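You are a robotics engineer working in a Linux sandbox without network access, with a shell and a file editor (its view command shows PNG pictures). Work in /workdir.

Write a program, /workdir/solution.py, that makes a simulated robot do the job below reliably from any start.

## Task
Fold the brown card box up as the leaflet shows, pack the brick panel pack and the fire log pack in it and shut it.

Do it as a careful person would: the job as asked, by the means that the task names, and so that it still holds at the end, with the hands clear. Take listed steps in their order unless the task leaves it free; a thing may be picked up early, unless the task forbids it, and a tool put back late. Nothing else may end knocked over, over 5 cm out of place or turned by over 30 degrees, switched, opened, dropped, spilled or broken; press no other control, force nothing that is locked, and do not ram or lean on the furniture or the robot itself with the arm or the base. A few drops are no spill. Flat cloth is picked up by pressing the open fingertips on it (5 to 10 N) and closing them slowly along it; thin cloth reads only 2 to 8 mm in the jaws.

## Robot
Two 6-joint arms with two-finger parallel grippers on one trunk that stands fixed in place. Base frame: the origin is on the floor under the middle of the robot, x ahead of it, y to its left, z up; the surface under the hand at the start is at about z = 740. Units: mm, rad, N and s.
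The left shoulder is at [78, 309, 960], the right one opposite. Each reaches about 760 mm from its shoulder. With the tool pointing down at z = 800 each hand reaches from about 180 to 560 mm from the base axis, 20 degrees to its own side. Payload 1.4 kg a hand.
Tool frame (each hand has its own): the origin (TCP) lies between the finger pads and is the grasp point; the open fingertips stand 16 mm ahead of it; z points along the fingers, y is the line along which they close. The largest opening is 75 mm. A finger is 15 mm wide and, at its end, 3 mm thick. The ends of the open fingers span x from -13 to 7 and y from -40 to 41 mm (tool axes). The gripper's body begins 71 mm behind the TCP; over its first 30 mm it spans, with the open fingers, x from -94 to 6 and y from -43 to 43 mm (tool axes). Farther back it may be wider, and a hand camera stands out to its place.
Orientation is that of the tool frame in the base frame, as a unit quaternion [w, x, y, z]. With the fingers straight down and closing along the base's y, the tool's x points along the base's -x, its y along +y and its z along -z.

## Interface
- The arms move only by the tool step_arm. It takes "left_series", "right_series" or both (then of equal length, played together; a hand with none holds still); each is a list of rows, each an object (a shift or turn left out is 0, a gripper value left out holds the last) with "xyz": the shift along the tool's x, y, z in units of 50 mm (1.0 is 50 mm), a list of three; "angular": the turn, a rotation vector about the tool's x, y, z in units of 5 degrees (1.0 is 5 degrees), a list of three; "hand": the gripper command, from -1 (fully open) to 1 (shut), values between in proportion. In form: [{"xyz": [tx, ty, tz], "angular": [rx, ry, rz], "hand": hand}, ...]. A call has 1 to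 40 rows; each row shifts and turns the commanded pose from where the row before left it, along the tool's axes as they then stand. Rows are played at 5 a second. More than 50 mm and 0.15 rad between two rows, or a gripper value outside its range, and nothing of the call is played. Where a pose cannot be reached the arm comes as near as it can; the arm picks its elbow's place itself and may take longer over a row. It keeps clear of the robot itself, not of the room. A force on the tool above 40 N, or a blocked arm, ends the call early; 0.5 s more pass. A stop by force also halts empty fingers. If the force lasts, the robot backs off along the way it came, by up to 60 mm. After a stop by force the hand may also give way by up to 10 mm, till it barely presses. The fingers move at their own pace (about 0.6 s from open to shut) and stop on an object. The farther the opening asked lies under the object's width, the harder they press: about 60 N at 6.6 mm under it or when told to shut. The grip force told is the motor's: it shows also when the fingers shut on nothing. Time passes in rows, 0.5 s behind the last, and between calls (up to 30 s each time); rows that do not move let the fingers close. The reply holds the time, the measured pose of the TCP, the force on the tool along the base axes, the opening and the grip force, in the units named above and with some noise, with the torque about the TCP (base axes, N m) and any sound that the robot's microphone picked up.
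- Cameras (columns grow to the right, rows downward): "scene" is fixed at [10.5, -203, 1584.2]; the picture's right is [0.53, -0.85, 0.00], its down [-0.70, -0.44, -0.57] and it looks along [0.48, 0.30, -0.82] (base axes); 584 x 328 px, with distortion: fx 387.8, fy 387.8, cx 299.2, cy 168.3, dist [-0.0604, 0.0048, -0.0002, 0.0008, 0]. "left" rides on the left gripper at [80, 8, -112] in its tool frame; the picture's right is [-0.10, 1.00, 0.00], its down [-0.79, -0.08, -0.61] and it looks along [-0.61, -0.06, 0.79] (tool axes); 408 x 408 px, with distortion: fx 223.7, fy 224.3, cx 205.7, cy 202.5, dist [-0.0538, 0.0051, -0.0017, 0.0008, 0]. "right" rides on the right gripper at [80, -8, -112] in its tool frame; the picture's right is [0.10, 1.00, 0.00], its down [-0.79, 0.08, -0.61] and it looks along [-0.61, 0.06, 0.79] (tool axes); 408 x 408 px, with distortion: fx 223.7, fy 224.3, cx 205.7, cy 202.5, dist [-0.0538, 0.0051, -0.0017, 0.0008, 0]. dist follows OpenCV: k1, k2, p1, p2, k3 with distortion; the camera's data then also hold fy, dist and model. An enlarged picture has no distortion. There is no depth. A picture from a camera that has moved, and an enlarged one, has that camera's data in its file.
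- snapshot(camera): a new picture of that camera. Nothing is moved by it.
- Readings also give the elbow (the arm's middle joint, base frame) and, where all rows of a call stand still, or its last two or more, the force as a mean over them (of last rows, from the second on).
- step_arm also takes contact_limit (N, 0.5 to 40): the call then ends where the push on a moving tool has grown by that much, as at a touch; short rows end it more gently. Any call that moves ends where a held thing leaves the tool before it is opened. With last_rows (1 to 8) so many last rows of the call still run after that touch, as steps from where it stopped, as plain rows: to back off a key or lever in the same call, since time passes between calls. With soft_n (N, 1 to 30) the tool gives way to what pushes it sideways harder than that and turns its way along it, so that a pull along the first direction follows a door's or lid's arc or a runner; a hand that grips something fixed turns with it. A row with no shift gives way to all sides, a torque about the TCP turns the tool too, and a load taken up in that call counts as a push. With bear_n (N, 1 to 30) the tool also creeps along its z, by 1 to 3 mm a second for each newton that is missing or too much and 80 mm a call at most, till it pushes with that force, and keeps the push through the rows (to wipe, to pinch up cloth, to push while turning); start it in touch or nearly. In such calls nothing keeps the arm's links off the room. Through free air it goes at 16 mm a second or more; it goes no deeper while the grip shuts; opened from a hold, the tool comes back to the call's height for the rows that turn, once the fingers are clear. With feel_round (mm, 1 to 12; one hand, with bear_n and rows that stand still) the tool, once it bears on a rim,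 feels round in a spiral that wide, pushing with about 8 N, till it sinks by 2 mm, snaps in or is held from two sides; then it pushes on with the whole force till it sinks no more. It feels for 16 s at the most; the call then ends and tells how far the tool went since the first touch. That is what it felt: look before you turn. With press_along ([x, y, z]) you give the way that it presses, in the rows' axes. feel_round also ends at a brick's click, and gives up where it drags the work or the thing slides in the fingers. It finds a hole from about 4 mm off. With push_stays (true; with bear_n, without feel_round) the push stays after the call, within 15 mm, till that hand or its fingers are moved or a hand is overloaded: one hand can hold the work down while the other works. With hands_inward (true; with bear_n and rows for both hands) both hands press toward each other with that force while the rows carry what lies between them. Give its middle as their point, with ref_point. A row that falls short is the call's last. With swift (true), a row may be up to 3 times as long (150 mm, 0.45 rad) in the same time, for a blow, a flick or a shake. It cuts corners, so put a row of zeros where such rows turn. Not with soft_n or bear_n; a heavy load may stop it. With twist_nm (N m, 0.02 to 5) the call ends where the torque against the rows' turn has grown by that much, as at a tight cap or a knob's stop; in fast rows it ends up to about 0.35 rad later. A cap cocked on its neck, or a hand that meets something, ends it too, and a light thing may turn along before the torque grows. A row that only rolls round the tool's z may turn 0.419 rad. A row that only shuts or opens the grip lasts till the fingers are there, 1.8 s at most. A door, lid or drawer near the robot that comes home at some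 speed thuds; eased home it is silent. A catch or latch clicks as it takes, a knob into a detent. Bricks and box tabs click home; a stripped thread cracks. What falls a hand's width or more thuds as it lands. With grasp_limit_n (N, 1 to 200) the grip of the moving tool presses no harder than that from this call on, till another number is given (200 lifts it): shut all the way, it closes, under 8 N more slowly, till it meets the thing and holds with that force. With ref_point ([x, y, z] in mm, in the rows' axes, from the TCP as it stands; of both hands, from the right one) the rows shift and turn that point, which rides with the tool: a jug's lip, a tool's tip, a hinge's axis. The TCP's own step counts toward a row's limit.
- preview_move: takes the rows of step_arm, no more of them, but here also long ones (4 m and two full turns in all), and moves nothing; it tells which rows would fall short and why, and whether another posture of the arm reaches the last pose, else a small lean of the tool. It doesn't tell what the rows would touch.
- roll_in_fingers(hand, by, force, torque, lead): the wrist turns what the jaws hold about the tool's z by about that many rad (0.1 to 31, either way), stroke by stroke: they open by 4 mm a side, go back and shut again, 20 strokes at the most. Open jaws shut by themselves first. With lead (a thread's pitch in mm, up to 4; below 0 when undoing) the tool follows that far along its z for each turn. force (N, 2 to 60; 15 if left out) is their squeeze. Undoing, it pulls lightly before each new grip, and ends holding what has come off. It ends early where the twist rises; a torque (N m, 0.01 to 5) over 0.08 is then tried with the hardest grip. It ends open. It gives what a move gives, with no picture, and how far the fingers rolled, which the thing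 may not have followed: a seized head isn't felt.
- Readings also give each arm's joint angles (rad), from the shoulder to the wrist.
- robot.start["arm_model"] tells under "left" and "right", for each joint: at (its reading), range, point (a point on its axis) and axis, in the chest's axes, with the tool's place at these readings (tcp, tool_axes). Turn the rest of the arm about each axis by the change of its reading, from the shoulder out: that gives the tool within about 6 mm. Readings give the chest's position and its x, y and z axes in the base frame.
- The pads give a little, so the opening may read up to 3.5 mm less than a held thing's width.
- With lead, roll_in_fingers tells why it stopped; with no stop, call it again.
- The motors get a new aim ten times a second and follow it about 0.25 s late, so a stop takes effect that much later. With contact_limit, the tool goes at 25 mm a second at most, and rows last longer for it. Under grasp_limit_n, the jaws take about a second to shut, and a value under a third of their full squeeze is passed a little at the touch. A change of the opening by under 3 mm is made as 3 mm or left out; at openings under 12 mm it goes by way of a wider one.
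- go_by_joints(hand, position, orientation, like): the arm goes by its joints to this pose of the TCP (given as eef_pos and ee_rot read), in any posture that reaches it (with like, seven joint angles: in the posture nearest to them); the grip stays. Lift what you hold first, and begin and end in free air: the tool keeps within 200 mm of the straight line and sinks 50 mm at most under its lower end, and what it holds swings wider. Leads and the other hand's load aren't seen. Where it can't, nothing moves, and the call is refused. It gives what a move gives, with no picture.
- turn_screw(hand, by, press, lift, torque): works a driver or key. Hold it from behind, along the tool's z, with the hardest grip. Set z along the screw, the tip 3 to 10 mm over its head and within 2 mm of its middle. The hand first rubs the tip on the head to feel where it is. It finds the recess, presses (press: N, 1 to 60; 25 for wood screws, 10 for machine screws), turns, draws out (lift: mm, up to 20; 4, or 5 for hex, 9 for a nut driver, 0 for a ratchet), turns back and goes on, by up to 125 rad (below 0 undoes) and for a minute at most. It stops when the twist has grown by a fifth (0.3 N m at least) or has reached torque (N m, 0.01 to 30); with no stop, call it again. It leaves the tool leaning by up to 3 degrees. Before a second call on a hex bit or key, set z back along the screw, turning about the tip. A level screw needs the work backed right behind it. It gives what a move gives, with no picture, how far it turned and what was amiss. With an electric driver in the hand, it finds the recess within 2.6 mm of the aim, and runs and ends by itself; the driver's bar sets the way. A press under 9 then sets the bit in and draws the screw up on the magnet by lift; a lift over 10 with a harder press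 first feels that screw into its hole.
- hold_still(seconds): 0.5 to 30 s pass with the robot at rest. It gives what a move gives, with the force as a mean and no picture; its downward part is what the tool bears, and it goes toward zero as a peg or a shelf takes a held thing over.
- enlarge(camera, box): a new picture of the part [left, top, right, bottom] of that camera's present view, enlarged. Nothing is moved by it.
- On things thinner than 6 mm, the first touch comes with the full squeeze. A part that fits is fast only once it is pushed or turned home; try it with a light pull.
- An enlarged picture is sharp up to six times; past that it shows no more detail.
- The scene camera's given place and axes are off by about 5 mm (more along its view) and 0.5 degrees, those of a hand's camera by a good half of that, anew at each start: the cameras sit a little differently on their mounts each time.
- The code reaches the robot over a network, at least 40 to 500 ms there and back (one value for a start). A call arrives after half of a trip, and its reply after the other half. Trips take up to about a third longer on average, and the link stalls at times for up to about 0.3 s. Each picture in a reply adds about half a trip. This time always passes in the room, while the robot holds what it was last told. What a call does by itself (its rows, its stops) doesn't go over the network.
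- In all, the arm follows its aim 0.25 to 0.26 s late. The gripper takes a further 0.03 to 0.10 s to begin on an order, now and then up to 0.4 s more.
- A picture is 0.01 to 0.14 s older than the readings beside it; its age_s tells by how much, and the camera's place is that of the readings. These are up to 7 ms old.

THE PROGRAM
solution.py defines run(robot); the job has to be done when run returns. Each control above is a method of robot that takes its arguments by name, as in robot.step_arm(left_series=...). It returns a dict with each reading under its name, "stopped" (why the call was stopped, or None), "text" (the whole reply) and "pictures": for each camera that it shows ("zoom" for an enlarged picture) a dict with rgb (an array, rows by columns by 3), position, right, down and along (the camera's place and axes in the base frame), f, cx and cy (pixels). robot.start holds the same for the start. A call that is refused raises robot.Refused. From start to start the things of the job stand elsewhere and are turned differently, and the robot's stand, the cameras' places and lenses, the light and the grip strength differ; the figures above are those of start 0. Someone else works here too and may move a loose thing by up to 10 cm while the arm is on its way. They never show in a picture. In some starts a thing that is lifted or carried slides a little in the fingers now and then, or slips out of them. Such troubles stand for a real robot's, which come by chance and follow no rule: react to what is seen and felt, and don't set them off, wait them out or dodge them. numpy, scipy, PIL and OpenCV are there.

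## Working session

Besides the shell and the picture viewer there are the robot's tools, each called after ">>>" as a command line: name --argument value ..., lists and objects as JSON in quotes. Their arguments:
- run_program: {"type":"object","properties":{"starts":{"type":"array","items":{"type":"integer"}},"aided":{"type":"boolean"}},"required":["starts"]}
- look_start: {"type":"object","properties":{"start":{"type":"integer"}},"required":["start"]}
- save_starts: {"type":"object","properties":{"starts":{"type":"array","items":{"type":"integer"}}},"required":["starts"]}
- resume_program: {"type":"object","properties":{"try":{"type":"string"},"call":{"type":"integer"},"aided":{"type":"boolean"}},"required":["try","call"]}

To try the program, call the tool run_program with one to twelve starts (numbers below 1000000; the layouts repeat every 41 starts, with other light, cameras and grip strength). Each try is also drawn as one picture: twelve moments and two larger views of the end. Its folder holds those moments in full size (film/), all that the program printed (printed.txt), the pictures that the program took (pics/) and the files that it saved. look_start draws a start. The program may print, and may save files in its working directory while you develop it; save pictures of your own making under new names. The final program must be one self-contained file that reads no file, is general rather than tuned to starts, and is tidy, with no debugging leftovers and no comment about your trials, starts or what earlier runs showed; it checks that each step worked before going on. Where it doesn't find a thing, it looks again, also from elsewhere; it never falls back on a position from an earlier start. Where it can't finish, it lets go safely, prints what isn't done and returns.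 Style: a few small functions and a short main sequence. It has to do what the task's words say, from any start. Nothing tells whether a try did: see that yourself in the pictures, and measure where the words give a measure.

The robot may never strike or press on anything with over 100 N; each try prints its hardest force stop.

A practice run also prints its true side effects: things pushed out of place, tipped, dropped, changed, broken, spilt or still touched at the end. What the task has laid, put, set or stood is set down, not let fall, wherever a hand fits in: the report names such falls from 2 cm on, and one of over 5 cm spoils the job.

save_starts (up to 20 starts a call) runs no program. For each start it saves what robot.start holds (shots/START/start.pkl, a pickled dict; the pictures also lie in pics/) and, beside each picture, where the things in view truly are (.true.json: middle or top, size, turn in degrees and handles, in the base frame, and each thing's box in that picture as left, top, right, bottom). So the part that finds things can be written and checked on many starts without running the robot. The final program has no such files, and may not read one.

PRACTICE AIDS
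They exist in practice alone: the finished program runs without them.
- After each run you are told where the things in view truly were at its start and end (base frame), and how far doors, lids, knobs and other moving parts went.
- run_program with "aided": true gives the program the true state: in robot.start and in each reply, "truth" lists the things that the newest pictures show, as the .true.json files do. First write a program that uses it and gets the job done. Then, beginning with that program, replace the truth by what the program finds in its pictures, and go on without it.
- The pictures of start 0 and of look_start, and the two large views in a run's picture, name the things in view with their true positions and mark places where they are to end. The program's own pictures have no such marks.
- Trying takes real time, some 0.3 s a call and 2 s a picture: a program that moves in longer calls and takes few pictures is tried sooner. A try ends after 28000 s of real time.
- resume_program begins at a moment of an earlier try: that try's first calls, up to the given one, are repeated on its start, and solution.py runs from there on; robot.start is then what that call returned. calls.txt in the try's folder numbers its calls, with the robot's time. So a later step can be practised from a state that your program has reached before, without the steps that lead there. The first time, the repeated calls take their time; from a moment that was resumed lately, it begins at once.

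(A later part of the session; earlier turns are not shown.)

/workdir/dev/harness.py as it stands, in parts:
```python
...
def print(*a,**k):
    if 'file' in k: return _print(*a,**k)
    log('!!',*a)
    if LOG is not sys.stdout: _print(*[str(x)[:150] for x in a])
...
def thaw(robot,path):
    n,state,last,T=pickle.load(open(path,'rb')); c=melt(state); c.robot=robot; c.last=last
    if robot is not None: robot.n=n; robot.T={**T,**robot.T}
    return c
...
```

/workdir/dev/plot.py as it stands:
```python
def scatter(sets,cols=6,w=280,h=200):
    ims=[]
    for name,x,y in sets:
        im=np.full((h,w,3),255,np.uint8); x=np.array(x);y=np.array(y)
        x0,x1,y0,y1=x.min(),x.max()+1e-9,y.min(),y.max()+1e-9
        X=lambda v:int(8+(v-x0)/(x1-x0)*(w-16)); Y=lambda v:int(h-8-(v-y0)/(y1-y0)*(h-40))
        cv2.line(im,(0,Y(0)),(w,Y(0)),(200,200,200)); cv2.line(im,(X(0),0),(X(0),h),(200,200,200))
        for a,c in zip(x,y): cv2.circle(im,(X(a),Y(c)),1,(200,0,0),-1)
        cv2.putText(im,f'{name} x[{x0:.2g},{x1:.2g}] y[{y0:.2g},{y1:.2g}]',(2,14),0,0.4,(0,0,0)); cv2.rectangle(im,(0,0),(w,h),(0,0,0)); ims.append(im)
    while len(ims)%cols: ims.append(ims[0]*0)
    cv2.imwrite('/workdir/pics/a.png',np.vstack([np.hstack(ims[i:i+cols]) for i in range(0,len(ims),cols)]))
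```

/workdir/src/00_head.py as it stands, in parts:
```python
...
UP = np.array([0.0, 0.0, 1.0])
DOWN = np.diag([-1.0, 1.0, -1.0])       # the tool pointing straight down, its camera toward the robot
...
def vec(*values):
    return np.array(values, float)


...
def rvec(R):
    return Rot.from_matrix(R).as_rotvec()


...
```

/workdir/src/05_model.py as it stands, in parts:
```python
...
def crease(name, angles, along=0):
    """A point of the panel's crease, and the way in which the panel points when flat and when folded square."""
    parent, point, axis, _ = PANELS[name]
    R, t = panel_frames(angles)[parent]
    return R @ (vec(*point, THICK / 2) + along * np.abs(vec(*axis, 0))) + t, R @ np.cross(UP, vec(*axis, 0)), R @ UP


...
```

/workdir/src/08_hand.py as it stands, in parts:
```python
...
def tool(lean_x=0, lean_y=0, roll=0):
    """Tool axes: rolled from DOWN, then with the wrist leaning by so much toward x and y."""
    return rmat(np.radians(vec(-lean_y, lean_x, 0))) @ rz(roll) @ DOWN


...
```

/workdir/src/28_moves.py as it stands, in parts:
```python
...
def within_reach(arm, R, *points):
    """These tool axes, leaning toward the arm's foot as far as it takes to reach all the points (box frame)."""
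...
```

```bash
cd /workdir && cat src/40_packs.py dev/harness.py lg.sh lifts.sh off.sh drys.sh dry.sh
```

```text
# ---------------------------------------------------------------- the packs

def survey(cell):
    """The right hand's views of the table beside the box."""
    arm, views = cell.right, []
    rise(arm, 150)
    for spot in ((330, -70, 10, 28), (330, -280, 0, 24), (310, -450, 25, 26), (300, -380, 0, 6, 220)):
        post(arm, *spot)
        views.append(peer(arm))
    return views


def find_pack(cell, name, views=None):
    """Look for the pack all over the table, and if need be from other places."""
    for more in (lambda: views or survey(cell), lambda: overview(cell) + [View(cell)], lambda: survey(cell)):
        if locate_pack(cell, more(), name, vec(490, cell.middle - 190), 330):
            return
    raise Failed(f'the {name} is not to be seen')


def still_there(arm, name):
    """A look from where the hand is; tells whether the pack lies where it is believed to."""
    before = arm.cell.packs[name]
    return locate_pack(arm.cell, [peer(arm)], name, before, 24) and np.linalg.norm((arm.cell.packs[name] - before)[:2]) < 14


def leaning_over(arm, p, side, roll):
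    """Joint readings and tool axes with the fingers' end on p, leaning toward the arm's foot as far as it takes."""
    out = unit((p - arm.points[0]) * [1, 1, 0])
    azimuth, q = np.degrees(np.arctan2(out[1], out[0])), arm.rest
    for lean in range(max(0, int(out @ (p - arm.points[0]) - 540) // 5), 66, 3):
        R = rz(azimuth) @ tool(-lean, side, roll)
        q, miss = arm.ik(p + 12 * out + 30 * UP, R, q, margin=0.16)
        if miss < 0.5:
            return arm.ik(p, R, q)[0], R
    return None


def drag_route(arm, name, spot):
    """Poses for the fingertips that slide the pack to the spot, with the most room for the pack and for the arm."""
    cell = arm.cell
    start, top = cell.packs[name], TABLE + PACKS[name][2]
    outline = placed(pack_faces(name), (0, 0, start[2]))[0][:, :2]
    outline = np.linspace(outline, np.roll(outline, 1, 0), 5).reshape(-1, 2)
    others = [np.linspace(face, np.roll(face, 1, 0), 8).reshape(-1, 3)
              for other, at in cell.packs.items() if other != name for face in placed(pack_faces(other), at)[:1]]
    fixed = cKDTree(np.vstack([cell.obstacles[cell.obstacles[:, 2] < top]] + others)[:, :2])
    blank = cKDTree((FLAT[0] @ cell.turn.T + cell.origin)[:, :2])
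    routes = []
    for via in [(start[:2] + spot) / 2] + list(block(range(260, 680, 30), range(-450, 120, 30), [0])[:, :2]):
        legs = [np.linspace(a, b, int(np.linalg.norm(b - a) / 20) + 2) for a, b in ((start[:2], via), (via, spot))]
        route = np.r_[legs[0], legs[1][1:]]
        gaps = [tree.query(route[2:, None] + outline)[0].min(1) for tree in (fixed, blank)]
        routes.append((-3 * np.sum(ramp(gaps[0], 22, 2) ** 3) * 5 - np.sum(ramp(gaps[1], 12, 2)) - 0.3 * len(route), route))
    plans = []
    for merit, route in sorted(routes, key=lambda pair: -pair[0])[:24:3]:
        for side, roll in ((0, 0), (0, -45), (0, 45), (0, -90), (0, 90), (20, 0), (20, -45), (20, -90), (20, 90)):
            poses, least = [], 25
            for x, y in route:
                found = leaning_over(arm, vec(x, y, top), side, roll)
                least = min(least, room(arm, found[0], 0)) if found else 0
                if least < 4:
                    break
                poses.append((vec(x, y, top) - foremost(found[1], -UP), found[1]))
            else:
                plans.append((merit + least - side / 10 - abs(roll) / 90, least, poses))
                if least == 25:
                    break
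        if plans and max(plan[1] for plan in plans) > 20:
            break
    if not plans:
        raise Failed(f'there is no way to fetch the {name}')
    return max(plans, key=lambda plan: plan[0])[2]


def come_down(arm, p, R, grip):
    """From high above everything, straight down to p."""
    rise(arm, 200)
    back = unit((arm.points[0] - p) * [1, 1, 0])
    over = [vec(*p[:2], TABLE + 200) + back * b for b in range(0, 200, 20)]
    arm.travel(next((point for point in over if arm.reaches([(point, R)])), p + 50 * UP), R, grip=grip, settle=False)
    arm.move((p + 25 * UP, R), (p, R), pace=25, settle=True)


def slide_pack(arm, name, spot, force=6):
    """Slide the pack to the spot with the shut fingertips pressed on its top."""
    cell, route = arm.cell, drag_route(arm, name, spot)
    away(arm.other)
    come_down(arm, route[0][0] + 22 * UP, route[0][1], 0)
    if not still_there(arm, name):
        return
    route = drag_route(arm, name, spot)
    p, R = route[0]
    arm.move((p + 7 * UP, R), settle=True)
    rows = [row for f in (1, force / 2, force, force) for row in arm.rows(arm.line([(p, R)], 4), -UP * f)]
    for p, R in route[1:]:
        rows += arm.rows(arm.line([(p, R)], 14), force * (0.2 * unit((p - arm.meant()[0]) * [1, 1, 0]) - UP))
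    cell.play({arm: rows}, rest=2)
    arm.move(*[(arm.pose()[0] + UP * z, None) for z in (4, 12, 90)], pace=20)
    cell.packs[name] = np.r_[spot, cell.packs[name][2]]


def grasp_axes(arm, place):
    """The room for the open hand, and its axes, that suit best to take a pack at that place across its width."""
    p, options = vec(*place[:2], TABLE + 3.5), []
    for roll in (place[2] + 90) % 180 - 90 + vec(0, 180, -180):
        R = tool(0, 0, roll)
        if abs(roll) < 135 and arm.reaches([(p, R), (p + 90 * UP, R)]):
            options.append((min(room(arm, arm.ik(p, R, arm.rest)[0], 75), 30) - abs(roll) / 30, R))
    return max(options, key=lambda option: option[0], default=(-99, None))


def park(cell, name, y):
    """Bring the pack to a place out of the box's way, from which it can be picked up."""
    for _ in range(6):
        place = cell.packs[name]
        spots = [vec(x, y + dy) for x in range(325, 260, -10) for dy in (0, -20)]
        spot = max(spots, key=lambda spot: grasp_axes(cell.right, (*spot, place[2]))[0] + spot[0] / 10 + spot[1] / 10)
        if np.linalg.norm(place[:2] - spot) < 30 and grasp_axes(cell.right, place)[0] > 3:
            return
        arm = cell.right
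        if not leaning_over(arm, vec(*place[:2], TABLE + 30), 0, -90):
            arm, spot = cell.left, place[:2] + 70 * unit(arm.points[0, :2] - place[:2])
        try:
            slide_pack(arm, name, spot)
        except Failed as trouble:
            print(trouble)
            let_go(cell)
        if not locate_pack(cell, [peer(arm)], name, cell.packs[name], 50):
            find_pack(cell, name)
    raise Failed(f'the {name} could not be brought near')


def in_box(cell, name):
    corners = cell.local(placed(pack_faces(name), cell.packs[name])[0])
    return corners[:, 0].min() > -49 and corners[:, 0].max() < 58 and np.abs(corners[:, 1]).max() < 66


def put_in(cell, name, v):
    """Take the pack across its width, carry it low to the box, lift it over the wall and set it down."""
    arm, width = cell.right, PACKS[name][1]
    R = grasp_axes(arm, cell.packs[name])[1]
    if R is None:
        raise Failed(f'the {name} lies out of reach')
    come_down(arm, vec(*cell.packs[name][:2], TABLE + 62), R, 75)
    if not still_there(arm, name):
        return
    p, R = vec(*cell.packs[name][:2], TABLE + 3.5), grasp_axes(arm, cell.packs[name])[1]
    if np.abs(cell.local(p)[:2]).max() < 64:
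        p[2] += THICK
    arm.move((p + 24 * UP, R), settle=True)
    arm.move((p, R), pace=8, settle=True)
    if abs(arm.clasp(12) - width) > 5:
        raise Failed(f'the {name} was not gripped')
    halfway = R if R[0, 0] < 0 < -R[1, 0] else DOWN
    R, low, high = tool(), 3.5 + 10, 3.5 + 66
    if cell.local(p)[0] < -140:
        arm.move((p + UP * (24 if cell.local(p)[0] < -350 else 10), None), pace=10)
        arm.follow([(vec(-200, 60, cell.local(arm.meant()[0])[2]), cell.turn.T @ halfway, 0 * UP),
                    (vec(-125, 35, low), R, 0 * UP)], pace=20)
    arm.follow([(vec(*cell.local(arm.meant()[0])[:2], high), None, 0 * UP), (vec(3, v, high), R, 0 * UP),
                (vec(3, v, 20), R, 0 * UP)], pace=20)
    arm.settle()
    held = abs(cell.last['right_gripper_width'] - width) < 5
    if held:
        arm.follow([(vec(3, v, THICK + 3.5), R, -UP * f) for f in (0, 1.5)], pace=5, rest=2)
        cell.packs[name] = np.r_[cell.at(3, v, 0)[:2], cell.heading]
        arm.run([arm.goal], grip=width + 8, rest=3)
    rise(arm, 90)


def look_in(cell):
    """The right hand's view from straight above the box."""
    arm = cell.right
    go(arm, vec(40, 0, 130), within_reach(arm, tool(), vec(40, 0, 130)), 130, grip=75)
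    return peer(arm)


def pack(cell, name, v):
    for _ in range(5):
        try:
            bring(cell, cell.crosswise)
            away(cell.left)
            put_in(cell, name, v)
        except Failed as trouble:
            print(trouble)
            let_go(cell)
        look(cell)
        away(cell.left)
        if not locate_pack(cell, [look_in(cell)], name, cell.origin, 55):
            find_pack(cell, name)
        elif in_box(cell, name):
            return
    raise Failed(f'the {name} is not in the box')


import pickle, os, sys, time, copy
np.set_printoptions(suppress=True, precision=1, linewidth=220)
LOG=open('log.txt','w') if '/runs/' in os.getcwd() else sys.stdout
def log(*a): print(*a,file=LOG,flush=True)
_print=print
def print(*a,**k):
    if 'file' in k: return _print(*a,**k)
    log('!!',*a)
    if LOG is not sys.stdout: _print(*[str(x)[:150] for x in a])
LONG={'front wall':'front','wall top':'top','inner wall':'inner','back wall':'back','lid flap':'tuck','left lid wing':'left wing','right lid wing':'right wing'}
def short(n): return ''.join(w[0] for w in n.split()).upper() if ' ' in n else n
def true_state(T):
    b=T.get('brown card box'); ang={LONG.get(n[15:],n[15:]):t['now'] for n,t in T.items() if n.startswith('brown card box ') and 'now' in t}
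    return b and vec(*b['centre'][:2],(b['yaw']+90+180)%360-180),ang,{n:vec(*T[n]['centre'][:2],T[n]['yaw']) for n in PACKS if n in T}
def tru(T):
    p,ang,_=true_state(T)
    if p is None: return ''
    t=T['brown card box']['tilt']
    return f"box({p[0]:.0f},{p[1]:.0f};{p[2]:.0f}{' tilt%s'%t if t else ''}) "+' '.join(f'{short(n)}={a:.0f}' for n,a in sorted(ang.items()) if abs(a)>0.6)
class Spy:
    def __init__(s,robot): s._r=robot; s.start=robot.start; s.Refused=robot.Refused; s.n=0; s.cell=None; s.T={}; s.take(robot.start); s.calls=open('moves.txt','w') if LOG is not sys.stdout else None
    def take(s,r): s.T.update({t['name']:t for t in r.get('truth') or []})
    def __getattr__(s,name):
        def f(**kw):
            r=getattr(s._r,name)(**kw); s.n+=1; c=s.cell; s.take(r)
            ex=' | '.join(l for l in r['text'].split('\n') if not l.startswith(('left_','right_','chest','time','left joints','right joints','taken')))
            if name not in('snapshot','enlarge') and c is not None and s.calls:
                c.last=r; fr=sys._getframe(1); names=[]
                while fr: names.append(fr.f_code.co_name); fr=fr.f_back
                names=[n for n in names[:-4] if n not in('experiment','play','run','g','follow','move','fold','fold_up')]
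                o=f"#{s.n} {r['time']:.0f}s {'<'.join(names[:3])}"
                for a in c.arms:
                    if a.side+'_series' in kw:
                        p,R=a.pose(); o+=f" {a.side[0].upper()}{c.local(p)} e{(p-a.meant()[0])@c.turn} w{r[a.side+'_gripper_width']}"
                o=re.sub(r' +',' ',o).replace('[ ','[').replace(' ]',']')
                _print(o,tru(s.T),*[f"{n[0]}{s.T[n]['centre']}{s.T[n]['yaw']:.0f}/{s.T[n]['tilt']}" for n in PACKS if n in s.T and set(names)&{'park','pack'}],ex,file=s.calls,flush=True)
                if (ex or r['stopped']) and 'left the tool' not in ex: log(' ',o,ex[:200])
            return r
        return f
def freeze(c):
    d={k:v for k,v in c.__dict__.items() if k not in('robot','left','right','arms','last','sessions')}
    return d,[{k:v for k,v in a.__dict__.items() if k!='cell'} for a in c.arms]
def checkpoint(c,name):
    if FAKE(c): return
    pickle.dump((c.robot.n,freeze(c),{k:v for k,v in c.last.items() if k!='pictures'},c.robot.T),open(f'ck_{name}.pkl','wb')); log(f'== checkpoint {name} call {c.robot.n}',f"{c.last['time']:.0f}s")
def melt(state):
    d,arms=state; c=Cell.__new__(Cell); c.__dict__.update(copy.deepcopy(d)); c.sessions=[]; c.arms=[]
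    for a in arms: A=Arm.__new__(Arm); A.__dict__.update(a); A.cell=c; c.arms.append(A)
    c.left,c.right=c.arms=tuple(c.arms)
    return c
def thaw(robot,path):
    n,state,last,T=pickle.load(open(path,'rb')); c=melt(state); c.robot=robot; c.last=last
    if robot is not None: robot.n=n; robot.T={**T,**robot.T}
    return c
FAKE=lambda c:'Fake' in type(c.robot._r).__name__
def note(c,s): log(' >',s,f"#{c.robot.n}",tru(c.robot.T))
def run(robot):
    spy=Spy(robot); c=thaw(spy,CK) if CK else Cell(spy); spy.cell=c
    try: experiment(c)
    except Exception:
        import traceback; log(traceback.format_exc()[-(120 if 'Failed: ' in traceback.format_exc()[-120:] else 700):])
        if not FAKE(c): note(c,'end'); let_go(c)
# ---- vision records
NREC=[0]
def record(c,func,views,args):
    NREC[0]+=1; vs=[dict(side=v.arm and v.arm.side,joints=v.joints,pose=v.pose,hidden=np.packbits(v.hidden),pic=v.pic) for v in views]
    pickle.dump((func,vs,args,freeze(c),c.robot.T),open(f'v{NREC[0]:03d}_{func}.pkl','wb')); return f'v{NREC[0]}'
def load(path):
    func,vs,args,state,T=pickle.load(open(path,'rb')); c=melt(state); views=[]
    for d in vs:
        v=View.__new__(View); v.pic,v.pose,v.joints=d['pic'],d['pose'],d['joints']; v.arm=d['side'] and getattr(c,d['side'])
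        h,w=v.pic['rgb'].shape[:2]; v.hidden=np.unpackbits(d['hidden'])[:h*w].reshape(h,w); v.measure(c.white,d['side'] or 'scene'); views.append(v)
    return c,views,args,T
REAL={n:globals()[n] for n in('locate_box','locate_pack','left_edge','map_obstacles','solve_calibration','fit_flat')}
def box_error(c,T,names):
    p,ang,_=true_state(T)
    if p is None: return f'{c.place} '+' '.join(f'{short(n)}={c.angles[n]:.0f}' for n in names)
    return f"d{np.r_[-c.local(vec(*p[:2],TABLE))[:2],c.heading-p[2]]} "+' '.join(f'{short(n)}={c.angles[n]:.0f}/{ang.get(n,-99):.0f}' for n in names)
def rod(c): return vec(*c.robot.T['brass tie rod']['centre'][:2])
def locate_box(c,views,names=(),**kw):
    if FAKE(c):
        if not getattr(c,'found',0): c.place=true_state(c.robot.T)[0]; c.found=1
        return 1
    tag=record(c,'box',views,(list(names),kw)); r=REAL['locate_box'](c,views,names,**kw); log('   box',tag,f'{r:.2f}',box_error(c,c.robot.T,names))
    if 'box' in AID: c.place,ang,_=true_state(c.robot.T); c.angles.update(ang); return 1
    return r
def locate_pack(c,views,name,centre,reach):
    t=true_state(c.robot.T)[2].get(name)
    if FAKE(c): c.packs.setdefault(name,t); return True
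    tag=record(c,'pack',views,(name,centre,reach)); r=REAL['locate_pack'](c,views,name,centre,reach); p=c.packs.get(name)
    log('   pack',tag,name[:4],r,f'{c.seen:.2f}',p if t is None or not r else f'{t} d{np.r_[p[:2]-t[:2],(p[2]-t[2]+90)%180-90]}')
    if 'pack' in AID and t is not None: c.packs[name]=t; return np.abs(t[:2]-centre[:2]).max()<=reach
    return r
def left_edge(view):
    c=view.arm.cell
    if FAKE(c): return rod(c)[1]+531
    tag=record(c,'edge',[view],()); r=REAL['left_edge'](view); log('   edge',tag,r); return r
def fake_obstacles(r):
    P=[block(np.arange(-25,26,5),np.arange(-25,26,5),range(5,45,10)),block((-8,0,8),(-8,0,8),range(5,190,10))]
    for x,y in ((-23,-111),(41,-109),(105,-112),(98,2),(70,-271),(-22,-433)): P.append(block(np.arange(-16,17,8)+x,np.arange(-36,37,8)+y,range(5,70,10)))
    P.append(block(np.arange(-35,130,10),np.arange(-370,-170,10),(5,15)))
    return np.vstack(P)+vec(*r,TABLE)
def map_obstacles(c,views):
    if FAKE(c): return fake_obstacles(rod(c))
    tag=record(c,'map',views,()); r=REAL['map_obstacles'](c,views); log('   map',tag,len(r),'brass tie rod' in c.robot.T and rod(c))
    if 'map' in AID: c.edge=rod(c)[1]+531; c.middle=float(np.clip(c.edge-260,0,75)); return fake_obstacles(rod(c))
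    return r
def fit_flat(c,view): return 1 if FAKE(c) else REAL['fit_flat'](c,view)
def solve_calibration(c,sessions):
    if FAKE(c): return 0
    global PLACE_SPREAD
    if 'box' in AID: PLACE_SPREAD=(0.3,0.3,0.3)
    tag=record(c,'calib',[v for v,_ in sessions[-1][1]],[(p,[(v.arm.side,v.joints,f) for v,f in l]) for p,l in sessions])
    r=REAL['solve_calibration'](c,sessions); log('   calib',tag,len(sessions[-1][1]),f'{r:.2f}',box_error(c,c.robot.T,())); return r
COUNT=[0]
def staged(f):
    def g(c,*a):
        COUNT[0]+=1
        if COUNT[0]<=getattr(c,'done',0): return
        if COUNT[0]>STOP: raise SystemError('stop')
        f(c,*a); c.done=COUNT[0]; checkpoint(c,COUNT[0])
    return g
def noted(f):
    def g(c,*a,**k):
        try: return f(c,*a,**k)
        finally: note(getattr(c,'cell',c),f.__name__+' '+' '.join(getattr(x,'side',x) for x in a if isinstance(x,(str,Arm))))
    return g
for n in('set_out','fold','pack'): globals()[n]=staged(globals()[n])
for n in('lift','fold_side','fold_wing','fold_tuck','fold_ear','lift_front','roll_front','lock_front','level_front','raise_lid','shut_lid','drag','shift','slide_pack','put_in','calibrate','survey'): globals()[n]=noted(globals()[n])
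def experiment(c):
    try:
        set_out(c); fold_up(c); fill(c); shut(c); note(c,'DONE')
    except SystemError: log('stopped')
#!/bin/bash
cat $(ls -d /workdir/runs/$1* | tail -1)/log.txt | sed -E 's/\[ +/[/g; s/ +/ /g; s/ \]/]/g'
#!/bin/bash
# per lift: tip error e after each call, and the angles at the end
for d in runs/$1*; do echo $d; python3 - $d <<'P'
import sys,re
L=open(sys.argv[1]+'/moves.txt').read().split('\n'); cur=[]
for l in L:
    w=l.split()
    if len(w)>2 and w[2].startswith('lift<'):
        m=re.search(r' ([LR])\[([^\]]*)\] e\[([^\]]*)\]',l); cur.append((w[0],m.group(1),m.group(2),m.group(3),w[2],l))
    elif cur:
        a=re.findall(r'(LS|RS|LW|RW|tuck|front)=(\d+)',cur[-1][5]); b=dict(re.findall(r'(LS|RS|LW|RW|tuck|front)=(\d+)',cur[0][5]))
        print(cur[0][0],cur[0][1],cur[0][4].split('<')[-1],' '.join('('+' '.join(c[2].split()[(0 if 'front' in c[4] or 'tuck' in c[4] else 1)::(2 if 'front' in c[4] or 'tuck' in c[4] else 1)])+')' for c in cur),[f'{k}={v}' for k,v in a if b.get(k)!=v]); cur=[]
P
done
#!/bin/bash
# run a script offline with the library
cd /workdir; export OMP_NUM_THREADS=1 OPENBLAS_NUM_THREADS=1; { cat src/*.py; echo; echo "CK=None; AID=str(); STOP=99"; cat dev/harness.py dev/plot.py; cat "$@"; } > /tmp/off_$$.py; python3 /tmp/off_$$.py; rm /tmp/off_$$.py
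#!/bin/bash
cd /workdir; printf '%s\n' "$@" | xargs -P2 -I{} sh -c 'S={} ./dry.sh > /tmp/dry_{}.txt'
for s in "$@"; do echo "-- $s"; grep '^ >\|^!!\|^Failed\|Error' /tmp/dry_$s.txt | sed -E "s/'left-[a-z]* back ear': [6-9],? ?//; s/'[a-z]*-J6': [89],? ?//g; s/'left-tuck': 0, 'left-right wing': 7//" | grep -v '[^E] {}$' | awk '!s[$0]++' | cut -c1-200 | head -12; done
#!/bin/bash
cd /workdir; export OMP_NUM_THREADS=1 OPENBLAS_NUM_THREADS=1; cat solution.py dev/fake.py > /tmp/dry_$$.py; python3 /tmp/dry_$$.py | sed -E 's/\[ +/[/g; s/ +/ /g; s/ \]/]/g'; rm /tmp/dry_$$.py
```

```bash
cd /workdir && ./lifts.sh 058 | cut -c1-220; grep -h checkpoint runs/058_start*/log.txt; ls runs | tail -30
```

```text
runs/058_start0
#238 R fold_side (-116.7 3.2) (-106.4 4.7) (-106.8 3.2) (-104.7 4.9) (-54. 44.4) ['RS=7']
#273 R fold_side (-116.8 5.1) (-105.2 6.9) (-107.6 5.4) (-104.9 6.5) (-73.5 45.) ['RS=67']
#301 L fold_side (116.6 3.6) (106.6 5.3) (107.9 3.6) (105.7 5.3) (52.1 49.9) ['LS=7']
#328 L fold_side (116.8 4.6) (104.9 6.3) (106.5 5.6) (103.3 6.4) (69. 46.9) ['LS=73']
#484 R lift_front (-159.3 5.) (-150.2 5.9) (-150.9 4.7) (-150.7 4.8) (-91.5 95.5) ['front=53']
runs/058_start13
#221 R fold_side (-114.5 2.6) (-104.5 5.) (-105.7 2.9) (-103. 6.1) (-50.2 47.) ['RS=10']
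#250 R fold_side (-117.3 4.6) (-103.7 7.8) (-104.8 5.1) (-102.5 7.5) (-66. 50.1) ['RS=75']
#281 L fold_side (117.1 3.2) (105.7 4.9) (107.4 3.4) (105. 3.9) (53. 47.7) ['LS=6']
#311 L fold_side (117. 4.8) (105.5 5.6) (107.3 4.9) (104.5 5.6) (69.8 48.7) ['LS=74']
#547 R lift_front (-160.1 4.5) (-148.7 6.3) (-149.9 5.5) (-149.2 6.8) (-80.9 100.2) ['front=1']
#569 R lift_front (-159. 6.8) (-150.1 7.6) (-150.5 6.5) (-149.7 7.6) (-92.2 99.1) ['front=53']
runs/058_start9
#274 R fold_side (-115.7 4.3) (-106.2 5.) (-108.1 3.6) (-105.5 4.6) (-50.8 45.6) ['RS=8']
#305 R fold_side (-117.6 5.) (-105. 6.1) (-107. 5.3) (-104. 6.5) (-67.3 43.5) ['RS=74']
#338 L fold_side (116.3 4.3) (106.7 5.5) (106.9 4.7) (105. 5.6) (51.3 49.4) ['LS=5']
#373 L fold_side (116.8 6.) (106.2 7.) (107.3 5.7) (105.4 7.3) (74. 50.5) ['LS=69']
#519 R lift_front (-159.6 5.) (-150.2 6.2) (-151.3 5.7) (-150.7 5.4) (-92.1 94.9) ['front=52']
#616 R fold_wing (-104. 6.7) (-93.8 8.4) (-96.6 6.6) (-92.5 8.6) (-38.1 35.3) []
#652 R fold_wing (-105.4 8.7) (-93.8 10.2) (-97.7 8.4) (-93.6 9.1) (-43.6 34.6) []
#685 R fold_wing (-104.6 6.6) (-93.4 8.4) (-96.9 6.3) (-92.4 7.5) (-38.3 36.2) []
#714 R fold_wing (-104.8 7.7) (-94.2 8.6) (-96.8 8.2) (-92.7 8.9) (-41. 36.3) []
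#744 R fold_wing (-104.4 6.4) (-94.2 7.8) (-96.4 6.8) (-92.5 8.6) (-42.3 32.7) []
#777 R fold_wing (-104.4 8.6) (-94.3 9.2) (-96.4 8.6) (-94.1 9.5) (-42.5 35.9) []
== checkpoint 1 call 225 378s
== checkpoint 2 call 293 512s
== checkpoint 3 call 350 631s
== checkpoint 4 call 377 690s
== checkpoint 5 call 403 748s
== checkpoint 6 call 429 810s
== checkpoint 7 call 453 870s
== checkpoint 8 call 495 947s
    f(c,*a); c.done=COUNT[0]; checkpoint(c,COUNT[0])
== checkpoint 1 call 209 392s
== checkpoint 2 call 271 518s
== checkpoint 3 call 333 644s
== checkpoint 4 call 360 702s
== checkpoint 5 call 385 758s
== checkpoint 6 call 487 963s
== checkpoint 7 call 514 1026s
== checkpoint 8 call 580 1144s
    f(c,*a); c.done=COUNT[0]; checkpoint(c,COUNT[0])
== checkpoint 1 call 263 459s
== checkpoint 2 call 328 590s
== checkpoint 3 call 393 720s
== checkpoint 4 call 417 775s
== checkpoint 5 call 444 833s
== checkpoint 6 call 464 888s
== checkpoint 7 call 491 951s
== checkpoint 8 call 530 1023s
== checkpoint 9 call 570 1090s
== checkpoint 10 call 588 1118s
    f(c,*a); c.done=COUNT[0]; checkpoint(c,COUNT[0])
031_start0
032_start0
033_start0
034_start0
035_start0
036_start0
037_start0
038_start0
039_start0
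040_start0
041_start0
042_start0
043_start0
044_start0
045_start0
046_start0
047_start0
048_start0
049_start0
050_start0
051_start0
052_start0
053_start0
054_start0
055_start0
056_start0
057_start0
058_start0
058_start13
058_start9
```

```bash
cd /workdir && for s in 0 9 13; do echo == $s; grep -E 'roll_front|lock_front' runs/058_start$s/moves.txt | head -26 | sed -E 's/LBE=[0-9]+ //; s/LFE=[0-9]+ //; s/RBE=[0-9]+ //; s/RFE=[0-9]+ //; s/<fold_front//; s/<roll_front//' | cut -c1-190; done
```

```text
== 0
#497 953s go<hold L[5.4 33.9 11.1] e[-0.6 1.9 0.1] w1.0 box(371,-67;90) front=22 LS=80 RS=81 
#499 956s hold L[11.4 36.1 -1.8] e[5.4 4.1 -5.8] w0.3 box(371,-67;90) front=22 LS=80 RS=81 
#500 959s travel<go R[-186.2 1.1 110.] e[-1.2 1.1 -0.] w14.3 box(371,-67;90) front=22 LS=80 RS=81 
#501 961s go R[-185.8 3.1 34.2] e[-0.8 3.1 -0.8] w0.0 box(371,-67;90) front=22 LS=80 RS=81 
#502 962s settle<go R[-186. -2.8 35.1] e[-1. -2.8 0.1] w0.0 box(371,-67;90) front=22 LS=80 RS=81 
#503 964s settle<go R[-185.7 2.6 32.9] e[-0.7 2.6 -2.1] w0.0 box(371,-67;90) front=22 LS=80 RS=81 
#504 965s settle<go R[-185. 1.2 34.7] e[0. 1.2 -0.3] w0.0 box(371,-67;90) front=22 LS=80 RS=81 
#505 968s roll_front R[-124. -3.9 73.6] e[3.8 -3.9 2.8] w0.0 box(371,-67;90) front=51 inner=4 LS=80 RS=81 top=5 
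#506 970s roll_front R[-93.5 -3.2 81.4] e[2.6 -3.2 2.] w62.3 box(371,-67;90) front=88 inner=6 LS=80 RS=81 top=6 
#507 972s roll_front R[-62.5 -2.1 68.8] e[-0.3 -2.1 1.5] w61.9 box(371,-67;90) front=93 inner=13 LS=80 RS=81 top=35 
#508 974s roll_front R[-52.2 -1.9 51.9] e[-5.8 -2. 6.8] w55.6 box(371,-67;90) front=93 inner=22 LS=80 RS=81 top=52 
#509 975s roll_front R[-56.9 -3.1 51.5] e[-0.9 -3.1 8.] w56.0 box(371,-67;90) front=90 inner=24 LS=81 RS=81 top=56 
#510 976s roll_front R[-58.4 -2.6 47.4] e[5.9 -2.6 7.] w56.0 box(371,-67;90) front=88 inner=29 LS=82 RS=82 top=57 
#511 978s roll_front R[-58.6 -2.6 41.3] e[10. -2.6 5.9] w56.0 box(371,-67;90) front=89 inner=32 LS=86 RS=86 top=65 
#512 979s roll_front R[-65.3 -2.6 29.3] e[2.9 -2.6 -1.2] w50.0 box(371,-67;90) front=85 inner=56 LS=92 RS=91 top=76 
#513 980s roll_front R[-66.8 -2.3 24.1] e[1.9 -2.3 -2.1] w43.4 box(371,-67;90) front=88 inner=64 LS=91 RS=91 top=86 
#514 982s roll_front R[-57.4 -2.1 24.3] e[4.1 -2.1 2.5] w40.2 box(371,-67;90) front=87 inner=55 LS=89 RS=89 top=84 
#517 990s roll_front R[-49.1 -1.4 22.9] e[9.3 -1.4 -1.] w23.8 box(371,-58;90) front=90 inner=68 LS=90 RS=90 top=93 
#518 992s lock_front R[-54.2 -1.8 22.5] e[4.2 -1.8 0.5] w23.4 box(371,-66;90) front=89 inner=62 LS=90 RS=90 top=93 
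#519 993s lock_front R[-55.1 -1.8 25.2] e[3.3 -1.8 3.2] w16.8 box(371,-64;90 tilt1) back=1 front=89 inner=81 LS=89 RS=89 top=84 
#520 995s lock_front R[-55.6 -2.1 21.4] e[2.8 -2.2 -0.6] w16.4 box(371,-64;90) front=89 inner=85 LS=89 RS=89 top=82 
#521 996s lock_front R[-56. -1.5 20.3] e[2.4 -1.6 -1.7] w16.4 box(371,-64;90) front=89 inner=85 LS=89 RS=89 top=82 
#522 997s lock_front R[-57. 0.6 18.8] e[1.3 0.6 -3.3] w16.4 box(371,-64;90) front=89 inner=85 LS=89 RS=89 top=82 
#523 999s lock_front R[-57. 0.6 18.8] e[1.3 0.6 -3.3] w16.4 box(371,-64;90) front=89 inner=85 LS=89 RS=89 top=82 
#524 1000s lock_front R[-55.5 -1.7 13.7] e[2.9 -1.7 -8.4] w18.2 box(371,-64;90) front=89 inner=85 LS=89 RS=89 top=81 
#525 1001s lock_front R[-55. -2.3 15.1] e[5.4 -2.3 -2.6] w17.5 box(371,-64;90) front=89 inner=87 LS=88 RS=88 top=80 
== 9
#532 1029s go<hold L[8.2 33.1 10.7] e[2.2 1.1 -0.3] w0.0 box(329,32;90) front=21 LS=81 RS=81 
#534 1032s hold L[10.6 34. 1.] e[4.6 2. -3.] w0.0 box(329,32;90) front=21 LS=81 RS=81 
#535 1035s travel<go R[-185.4 -0.4 106.6] e[-0.4 -0.4 -3.4] w0.0 box(329,32;90) front=21 LS=81 RS=81 
#536 1037s go R[-184.3 2.4 33.1] e[0.7 2.4 -1.9] w0.0 box(329,32;90) front=21 LS=81 RS=81 
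#537 1038s settle<go R[-183.2 -2. 40.4] e[1.8 -2. 5.4] w0.0 box(329,32;90) front=21 LS=81 RS=81 
#538 1040s settle<go R[-183.7 -0.3 36.9] e[1.3 -0.3 1.9] w0.0 box(329,32;90) front=21 LS=81 RS=81 
#539 1041s settle<go R[-185.3 1.9 33.7] e[-0.3 1.8 -1.3] w0.0 box(329,32;90) front=21 LS=81 RS=81 
#540 1042s settle<go R[-184.8 -0. 34.1] e[0.2 -0. -0.9] w0.0 box(329,31;90) front=21 LS=81 RS=81 
#541 1045s roll_front R[-124.6 -5.7 72.8] e[3.2 -5.7 2.] w0.0 box(329,31;90) front=50 inner=5 LS=81 RS=81 top=5 
#542 1048s roll_front R[-96.2 -3.9 79.8] e[-0.1 -3.9 0.4] w61.8 box(329,31;90) front=86 inner=6 LS=81 RS=81 top=7 
#543 1049s roll_front R[-63.4 -3.3 66.2] e[-1.3 -3.3 -1.2] w61.8 box(329,31;90) front=93 inner=13 LS=80 RS=81 top=38 
#544 1051s roll_front R[-52.6 -0.2 48.6] e[-6.2 -0.2 3.5] w55.4 box(329,32;90) front=93 inner=34 LS=81 RS=81 top=48 
#545 1052s roll_front R[-58.2 -3.6 49.] e[-2.2 -3.6 5.5] w56.0 box(329,32;90) front=89 inner=34 LS=81 RS=81 top=51 
#546 1053s roll_front R[-62. -3.2 43.7] e[2.4 -3.2 3.2] w56.0 box(329,31;90) front=87 inner=42 LS=84 RS=84 top=55 
#547 1055s roll_front R[-60.1 -3.7 40.7] e[8.5 -3.7 5.3] w56.0 box(329,31;90) front=90 inner=44 LS=85 RS=86 top=55 
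#548 1056s roll_front R[-72.2 -3.7 20.7] e[-4. -3.7 -9.9] w51.5 box(329,31;90) front=88 inner=62 LS=89 RS=89 top=91 
#549 1057s roll_front R[-69.5 -2.2 21.4] e[-0.8 -2.2 -4.8] w44.2 box(329,31;90) front=89 inner=64 LS=89 RS=89 top=93 
#550 1059s roll_front R[-57.1 -2.5 22.1] e[4.5 -2.5 0.3] w40.3 box(329,31;90) front=88 inner=54 LS=89 RS=89 top=89 
#553 1067s roll_front R[-50.9 -4. 22.8] e[7.5 -4. -1.2] w24.0 box(331,38;90 tilt1) back=1 front=89 inner=68 LS=90 RS=90 top=93 
#554 1069s lock_front R[-55.9 -2.3 19.4] e[2.5 -2.3 -2.6] w23.7 box(329,30;90) front=89 inner=64 LS=90 RS=90 top=93 
#555 1070s lock_front R[-57. -3.8 23.9] e[1.4 -3.8 1.9] w14.1 box(329,32;90 tilt2) back=2 front=89 inner=97 LS=88 RS=88 top=74 
#556 1072s lock_front R[-61.3 -3. 16.2] e[-2.9 -3. -5.8] w9.3 box(330,33;91) front=90 inner=103 LS=89 RS=89 top=78 
#557 1073s lock_front R[-61.3 -3.6 16.1] e[-2.9 -3.6 -6.] w9.0 box(330,33;91) front=90 inner=102 LS=89 RS=89 top=78 
#558 1074s lock_front R[-62.3 -1.4 14.4] e[-3.9 -1.4 -7.6] w9.0 box(330,33;91) front=90 inner=102 LS=89 RS=89 top=79 
#559 1075s lock_front R[-62.3 -1.4 14.4] e[-3.9 -1.4 -7.6] w9.0 box(330,33;91) front=90 inner=100 LS=89 RS=89 top=80 heard: click, click
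#560 1077s lock_front R[-62.3 -1.4 14.4] e[-3.9 -1.4 -7.6] w9.0 box(330,33;91) front=90 inner=100 LS=89 RS=89 top=80 
== 13
#582 1150s go<hold L[6.6 33.9 9.6] e[0.6 1.9 -1.4] w0.0 box(370,28;90) front=21 LS=80 RS=80 
#585 1154s hold L[10.5 34. -0.1] e[4.4 2. -4.1] w0.0 box(370,28;90) front=21 LS=80 RS=80 
#586 1158s travel<go R[-183.9 1. 107.1] e[1.1 1. -2.9] w0.0 box(370,28;90) front=21 LS=80 RS=80 
#587 1160s go R[-184.2 3. 35.9] e[0.8 3. 0.9] w0.0 box(370,28;90) front=21 LS=80 RS=80 
#588 1161s settle<go R[-184.3 1.6 35.1] e[0.7 1.6 0.1] w0.0 box(370,28;90) front=21 LS=80 RS=80 
#589 1162s settle<go R[-184.6 -2.2 35.3] e[0.4 -2.2 0.4] w0.0 box(370,28;90) front=21 LS=80 RS=80 
#590 1163s settle<go R[-184.5 -2.7 37.6] e[0.5 -2.7 2.6] w0.0 box(370,28;90) front=21 LS=80 RS=80 
#591 1165s settle<go R[-185. 2.7 32.2] e[0.1 2.7 -2.8] w0.0 box(370,28;90) front=21 LS=80 RS=80 
#592 1168s roll_front R[-125.6 -4.5 74.6] e[2.2 -4.5 3.7] w0.0 box(370,28;90) front=49 inner=5 LS=80 RS=80 top=6 
#593 1170s roll_front R[-94.5 -3.2 81.4] e[1.6 -3.2 2.] w62.1 box(370,28;90) front=86 inner=6 LS=80 RS=80 top=7 
#594 1172s roll_front R[-64. -2.3 69.] e[-1.8 -2.3 1.6] w62.1 box(370,28;90) front=93 inner=13 LS=80 RS=80 top=33 
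#595 1174s roll_front R[-50.7 -0.6 50.2] e[-4.3 -0.6 5.] w55.0 box(370,28;90) front=93 inner=15 LS=82 RS=82 top=60 
#596 1175s roll_front R[-55. -1.9 49.4] e[1. -1.9 5.9] w55.5 box(370,28;90) front=91 inner=15 LS=82 RS=82 top=64 
#597 1177s roll_front R[-60. -1.5 46.3] e[4.3 -1.5 5.9] w55.5 box(370,28;90) front=86 inner=15 LS=84 RS=84 top=74 
#598 1178s roll_front R[-65.4 -1.6 40.5] e[3.2 -1.6 5.1] w55.5 box(370,28;90) front=79 inner=16 LS=91 RS=91 top=91 
#599 1179s roll_front R[-63.8 -1.2 40.7] e[4.4 -1.2 10.2] w51.8 box(370,28;90) front=79 inner=18 LS=91 RS=91 top=90 
#600 1181s roll_front R[-60.6 -2.3 43.2] e[8.1 -2.3 17.] w44.3 box(370,28;90) front=80 inner=20 LS=91 RS=91 top=89 
#601 1182s roll_front R[-56.3 -2.8 42.] e[5.3 -2.8 20.2] w40.3 box(370,28;90) front=82 inner=21 LS=92 RS=92 top=89 
#604 1190s roll_front R[-48.2 -6.2 29.6] e[10.2 -6.2 5.6] w22.8 box(375,39;91) front=89 inner=65 LS=89 RS=89 top=91 
#605 1192s lock_front R[-55.1 -3.8 24.6] e[3.3 -3.8 2.6] w22.8 box(373,28;91) front=89 inner=60 LS=90 RS=90 top=96 
#606 1194s lock_front R[-55.6 -3.8 27.1] e[2.8 -3.8 5.1] w17.2 box(373,29;91 tilt1) back=1 front=89 inner=76 LS=89 RS=89 top=87 
#607 1195s lock_front R[-57.1 -3.6 21.5] e[1.3 -3.6 -0.5] w16.5 box(374,29;91) front=89 inner=81 LS=89 RS=89 top=84 
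#608 1196s lock_front R[-57.8 -3.2 19.6] e[0.6 -3.3 -2.5] w16.5 box(374,29;91) front=89 inner=81 LS=89 RS=89 top=84 
#609 1198s lock_front R[-58.9 -1.8 18.2] e[-0.5 -1.8 -3.8] w16.5 box(374,29;91) front=89 inner=81 LS=89 RS=89 top=84 
#610 1199s lock_front R[-58.6 -1.6 18.2] e[-0.3 -1.6 -3.8] w16.5 box(374,29;91) front=89 inner=81 LS=89 RS=89 top=84 
#611 1200s lock_front R[-58.8 -1.6 15.6] e[-0.4 -1.6 -6.4] w17.4 box(374,29;91) front=89 inner=81 LS=89 RS=89 top=84 
```

```bash
cd /workdir && grep -E '^#(61[0-9]|620|621) ' runs/058_start9/moves.txt | sed -E 's/LBE=[0-9]+ //; s/LFE=[0-9]+ //; s/RBE=[0-9]+ //; s/RFE=[0-9]+ //; s/front=.*top=[0-9]+//' | cut -c1-150; grep -n "def lift" -A22 src_old1/*.py | head -40; cat > /tmp/a.py <<'E'
c=thaw(None,'runs/058_start9/ck_10.pkl')
c.place=vec(310,74,0)
for lean in (12,6,0):
    arm=c.right; hinge,out,_=crease('right wing',c.angles,182)
    R=within_reach(arm,tool(0,-lean),hinge+out*42.3,hinge-out*10+UP*85); print(lean,np.degrees(rvec(R@DOWN.T)))
E
./off.sh /tmp/a.py
```

```text
#610 1162s settle<go<hold L[185.4 25. 11.2] e[0.4 -0. -0.8] w0.0 box(308,80;1)  
#611 1164s hold<fold_wing L[180.8 28.3 0.8] e[-4.1 3.3 -4.2] w0.0 box(308,80;1)  
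#612 1168s travel<go<lift R[190.5 -105.1 87.2] e[3. -2.7 2.2] w40.0 box(308,80;1)  
#613 1169s go<lift<fold_flap R[187.7 -101.9 16.3] e[0.2 0.4 3.1] w40.0 box(308,80;1)  
#614 1170s settle<go<lift R[190. -101. 15.8] e[2.5 1.4 2.5] w40.0 box(308,80;1)  
#615 1172s settle<go<lift R[187.1 -102.4 14.3] e[-0.3 -0.1 1.1] w40.0 box(308,80;1)  
#616 1174s lift<fold_flap<fold_wing R[184.5 -104. 6.7] e[-2.9 -1.6 -1.5] w39.7 box(308,80;1)  
#617 1176s lift<fold_flap<fold_wing R[186. -93.8 8.4] e[-1.4 1.6 1.8] w40.3 box(308,80;1)  
#618 1177s lift<fold_flap<fold_wing R[185.5 -96.6 6.6] e[-2. -1.2 -0.1] w39.7 box(308,80;1)  
#619 1178s lift<fold_flap<fold_wing R[185.2 -92.5 8.6] e[-2.2 2.9 1.9] w40.6 box(308,80;1)  
#620 1181s lift<fold_flap<fold_wing R[177. -38.1 35.3] e[-10.5 29.5 -11.1] w40.0 box(308,80;1)  
#621 1182s rise<go<fold_flap R[197.1 -70.5 78.3] e[9.6 -3. 3.3] w40.0 box(308,80;1)  
src_old1/50_fold.py:38:def lift(arm, hinge, out, length, R, height=75, top=70, squeeze=7, force=3.5):
src_old1/50_fold.py-39-    """Raise a flap that lies flat: the pad of one open finger presses on its edge and swings it up."""
src_old1/50_fold.py-40-    cell = arm.cell
src_old1/50_fold.py-41-    R = within_reach(arm, R, hinge + out * length, hinge - out * 10 + UP * height)
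src_old1/50_fold.py-42-    y = 20 * np.sign(R[:, 1] @ out)
src_old1/50_fold.py-43-    hinge = vec(*hinge[:2], 0) - foremost(R, -UP, (y,)) + UP * 3 * abs(R[2, 1])
src_old1/50_fold.py-44-    go(arm, hinge + out * (length + 7) + 5 * UP, R, height, grip=40)
src_old1/50_fold.py-45-    arm.follow([(hinge + out * (length + 7), None, -UP * down) for down in (1, 5)], pace=3, rest=2)
src_old1/50_fold.py-46-    hinge[2] = cell.local(arm.pose()[0])[2]
src_old1/50_fold.py-47-    for inward, down in ((4, 1.5), (2, 6), (squeeze, 6)):
src_old1/50_fold.py-48-        arm.follow([(hinge + out * length, None, -out * inward - UP * down)], pace=2, rest=2)
src_old1/50_fold.py-49-    seat = cell.local(arm.pose()[0]) - hinge - out * length
src_old1/50_fold.py-50-    steps = []
src_old1/50_fold.py-51-    for a in range(10, top + 1, 10):
src_old1/50_fold.py-52-        along, across = out * cosd(a) + UP * sind(a), UP * cosd(a) - out * sind(a)
src_old1/50_fold.py-53-        steps.append((hinge + along * length, None, across * min(a / 4, force) - along * squeeze))
src_old1/50_fold.py-54-    arm.follow(steps, pace=50, rest=0)
src_old1/50_fold.py-55-    end = cell.local(arm.pose()[0]) - hinge
src_old1/50_fold.py-56-    log('   seat', seat, 'end r %.1f a %.0f' % (np.hypot(end @ out, end[2]), np.degrees(np.arctan2(end[2], end @ out))))
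src_old1/50_fold.py-57-    return (cell.local(arm.meant()[0]) - hinge - end) @ along < 10 and end @ out > 0
src_old1/50_fold.py-58-
src_old1/50_fold.py-59-
src_old1/50_fold.py-60-def swing(arm, hinge, flat, square, radius, first, last, R0, force, most, R1=None):
!! 12 [ 18.2 -10.3   1.1]
!! 6 [ 13.7 -12.9   0.7]
!! 0 [  9.3 -15.4   0. ]
```

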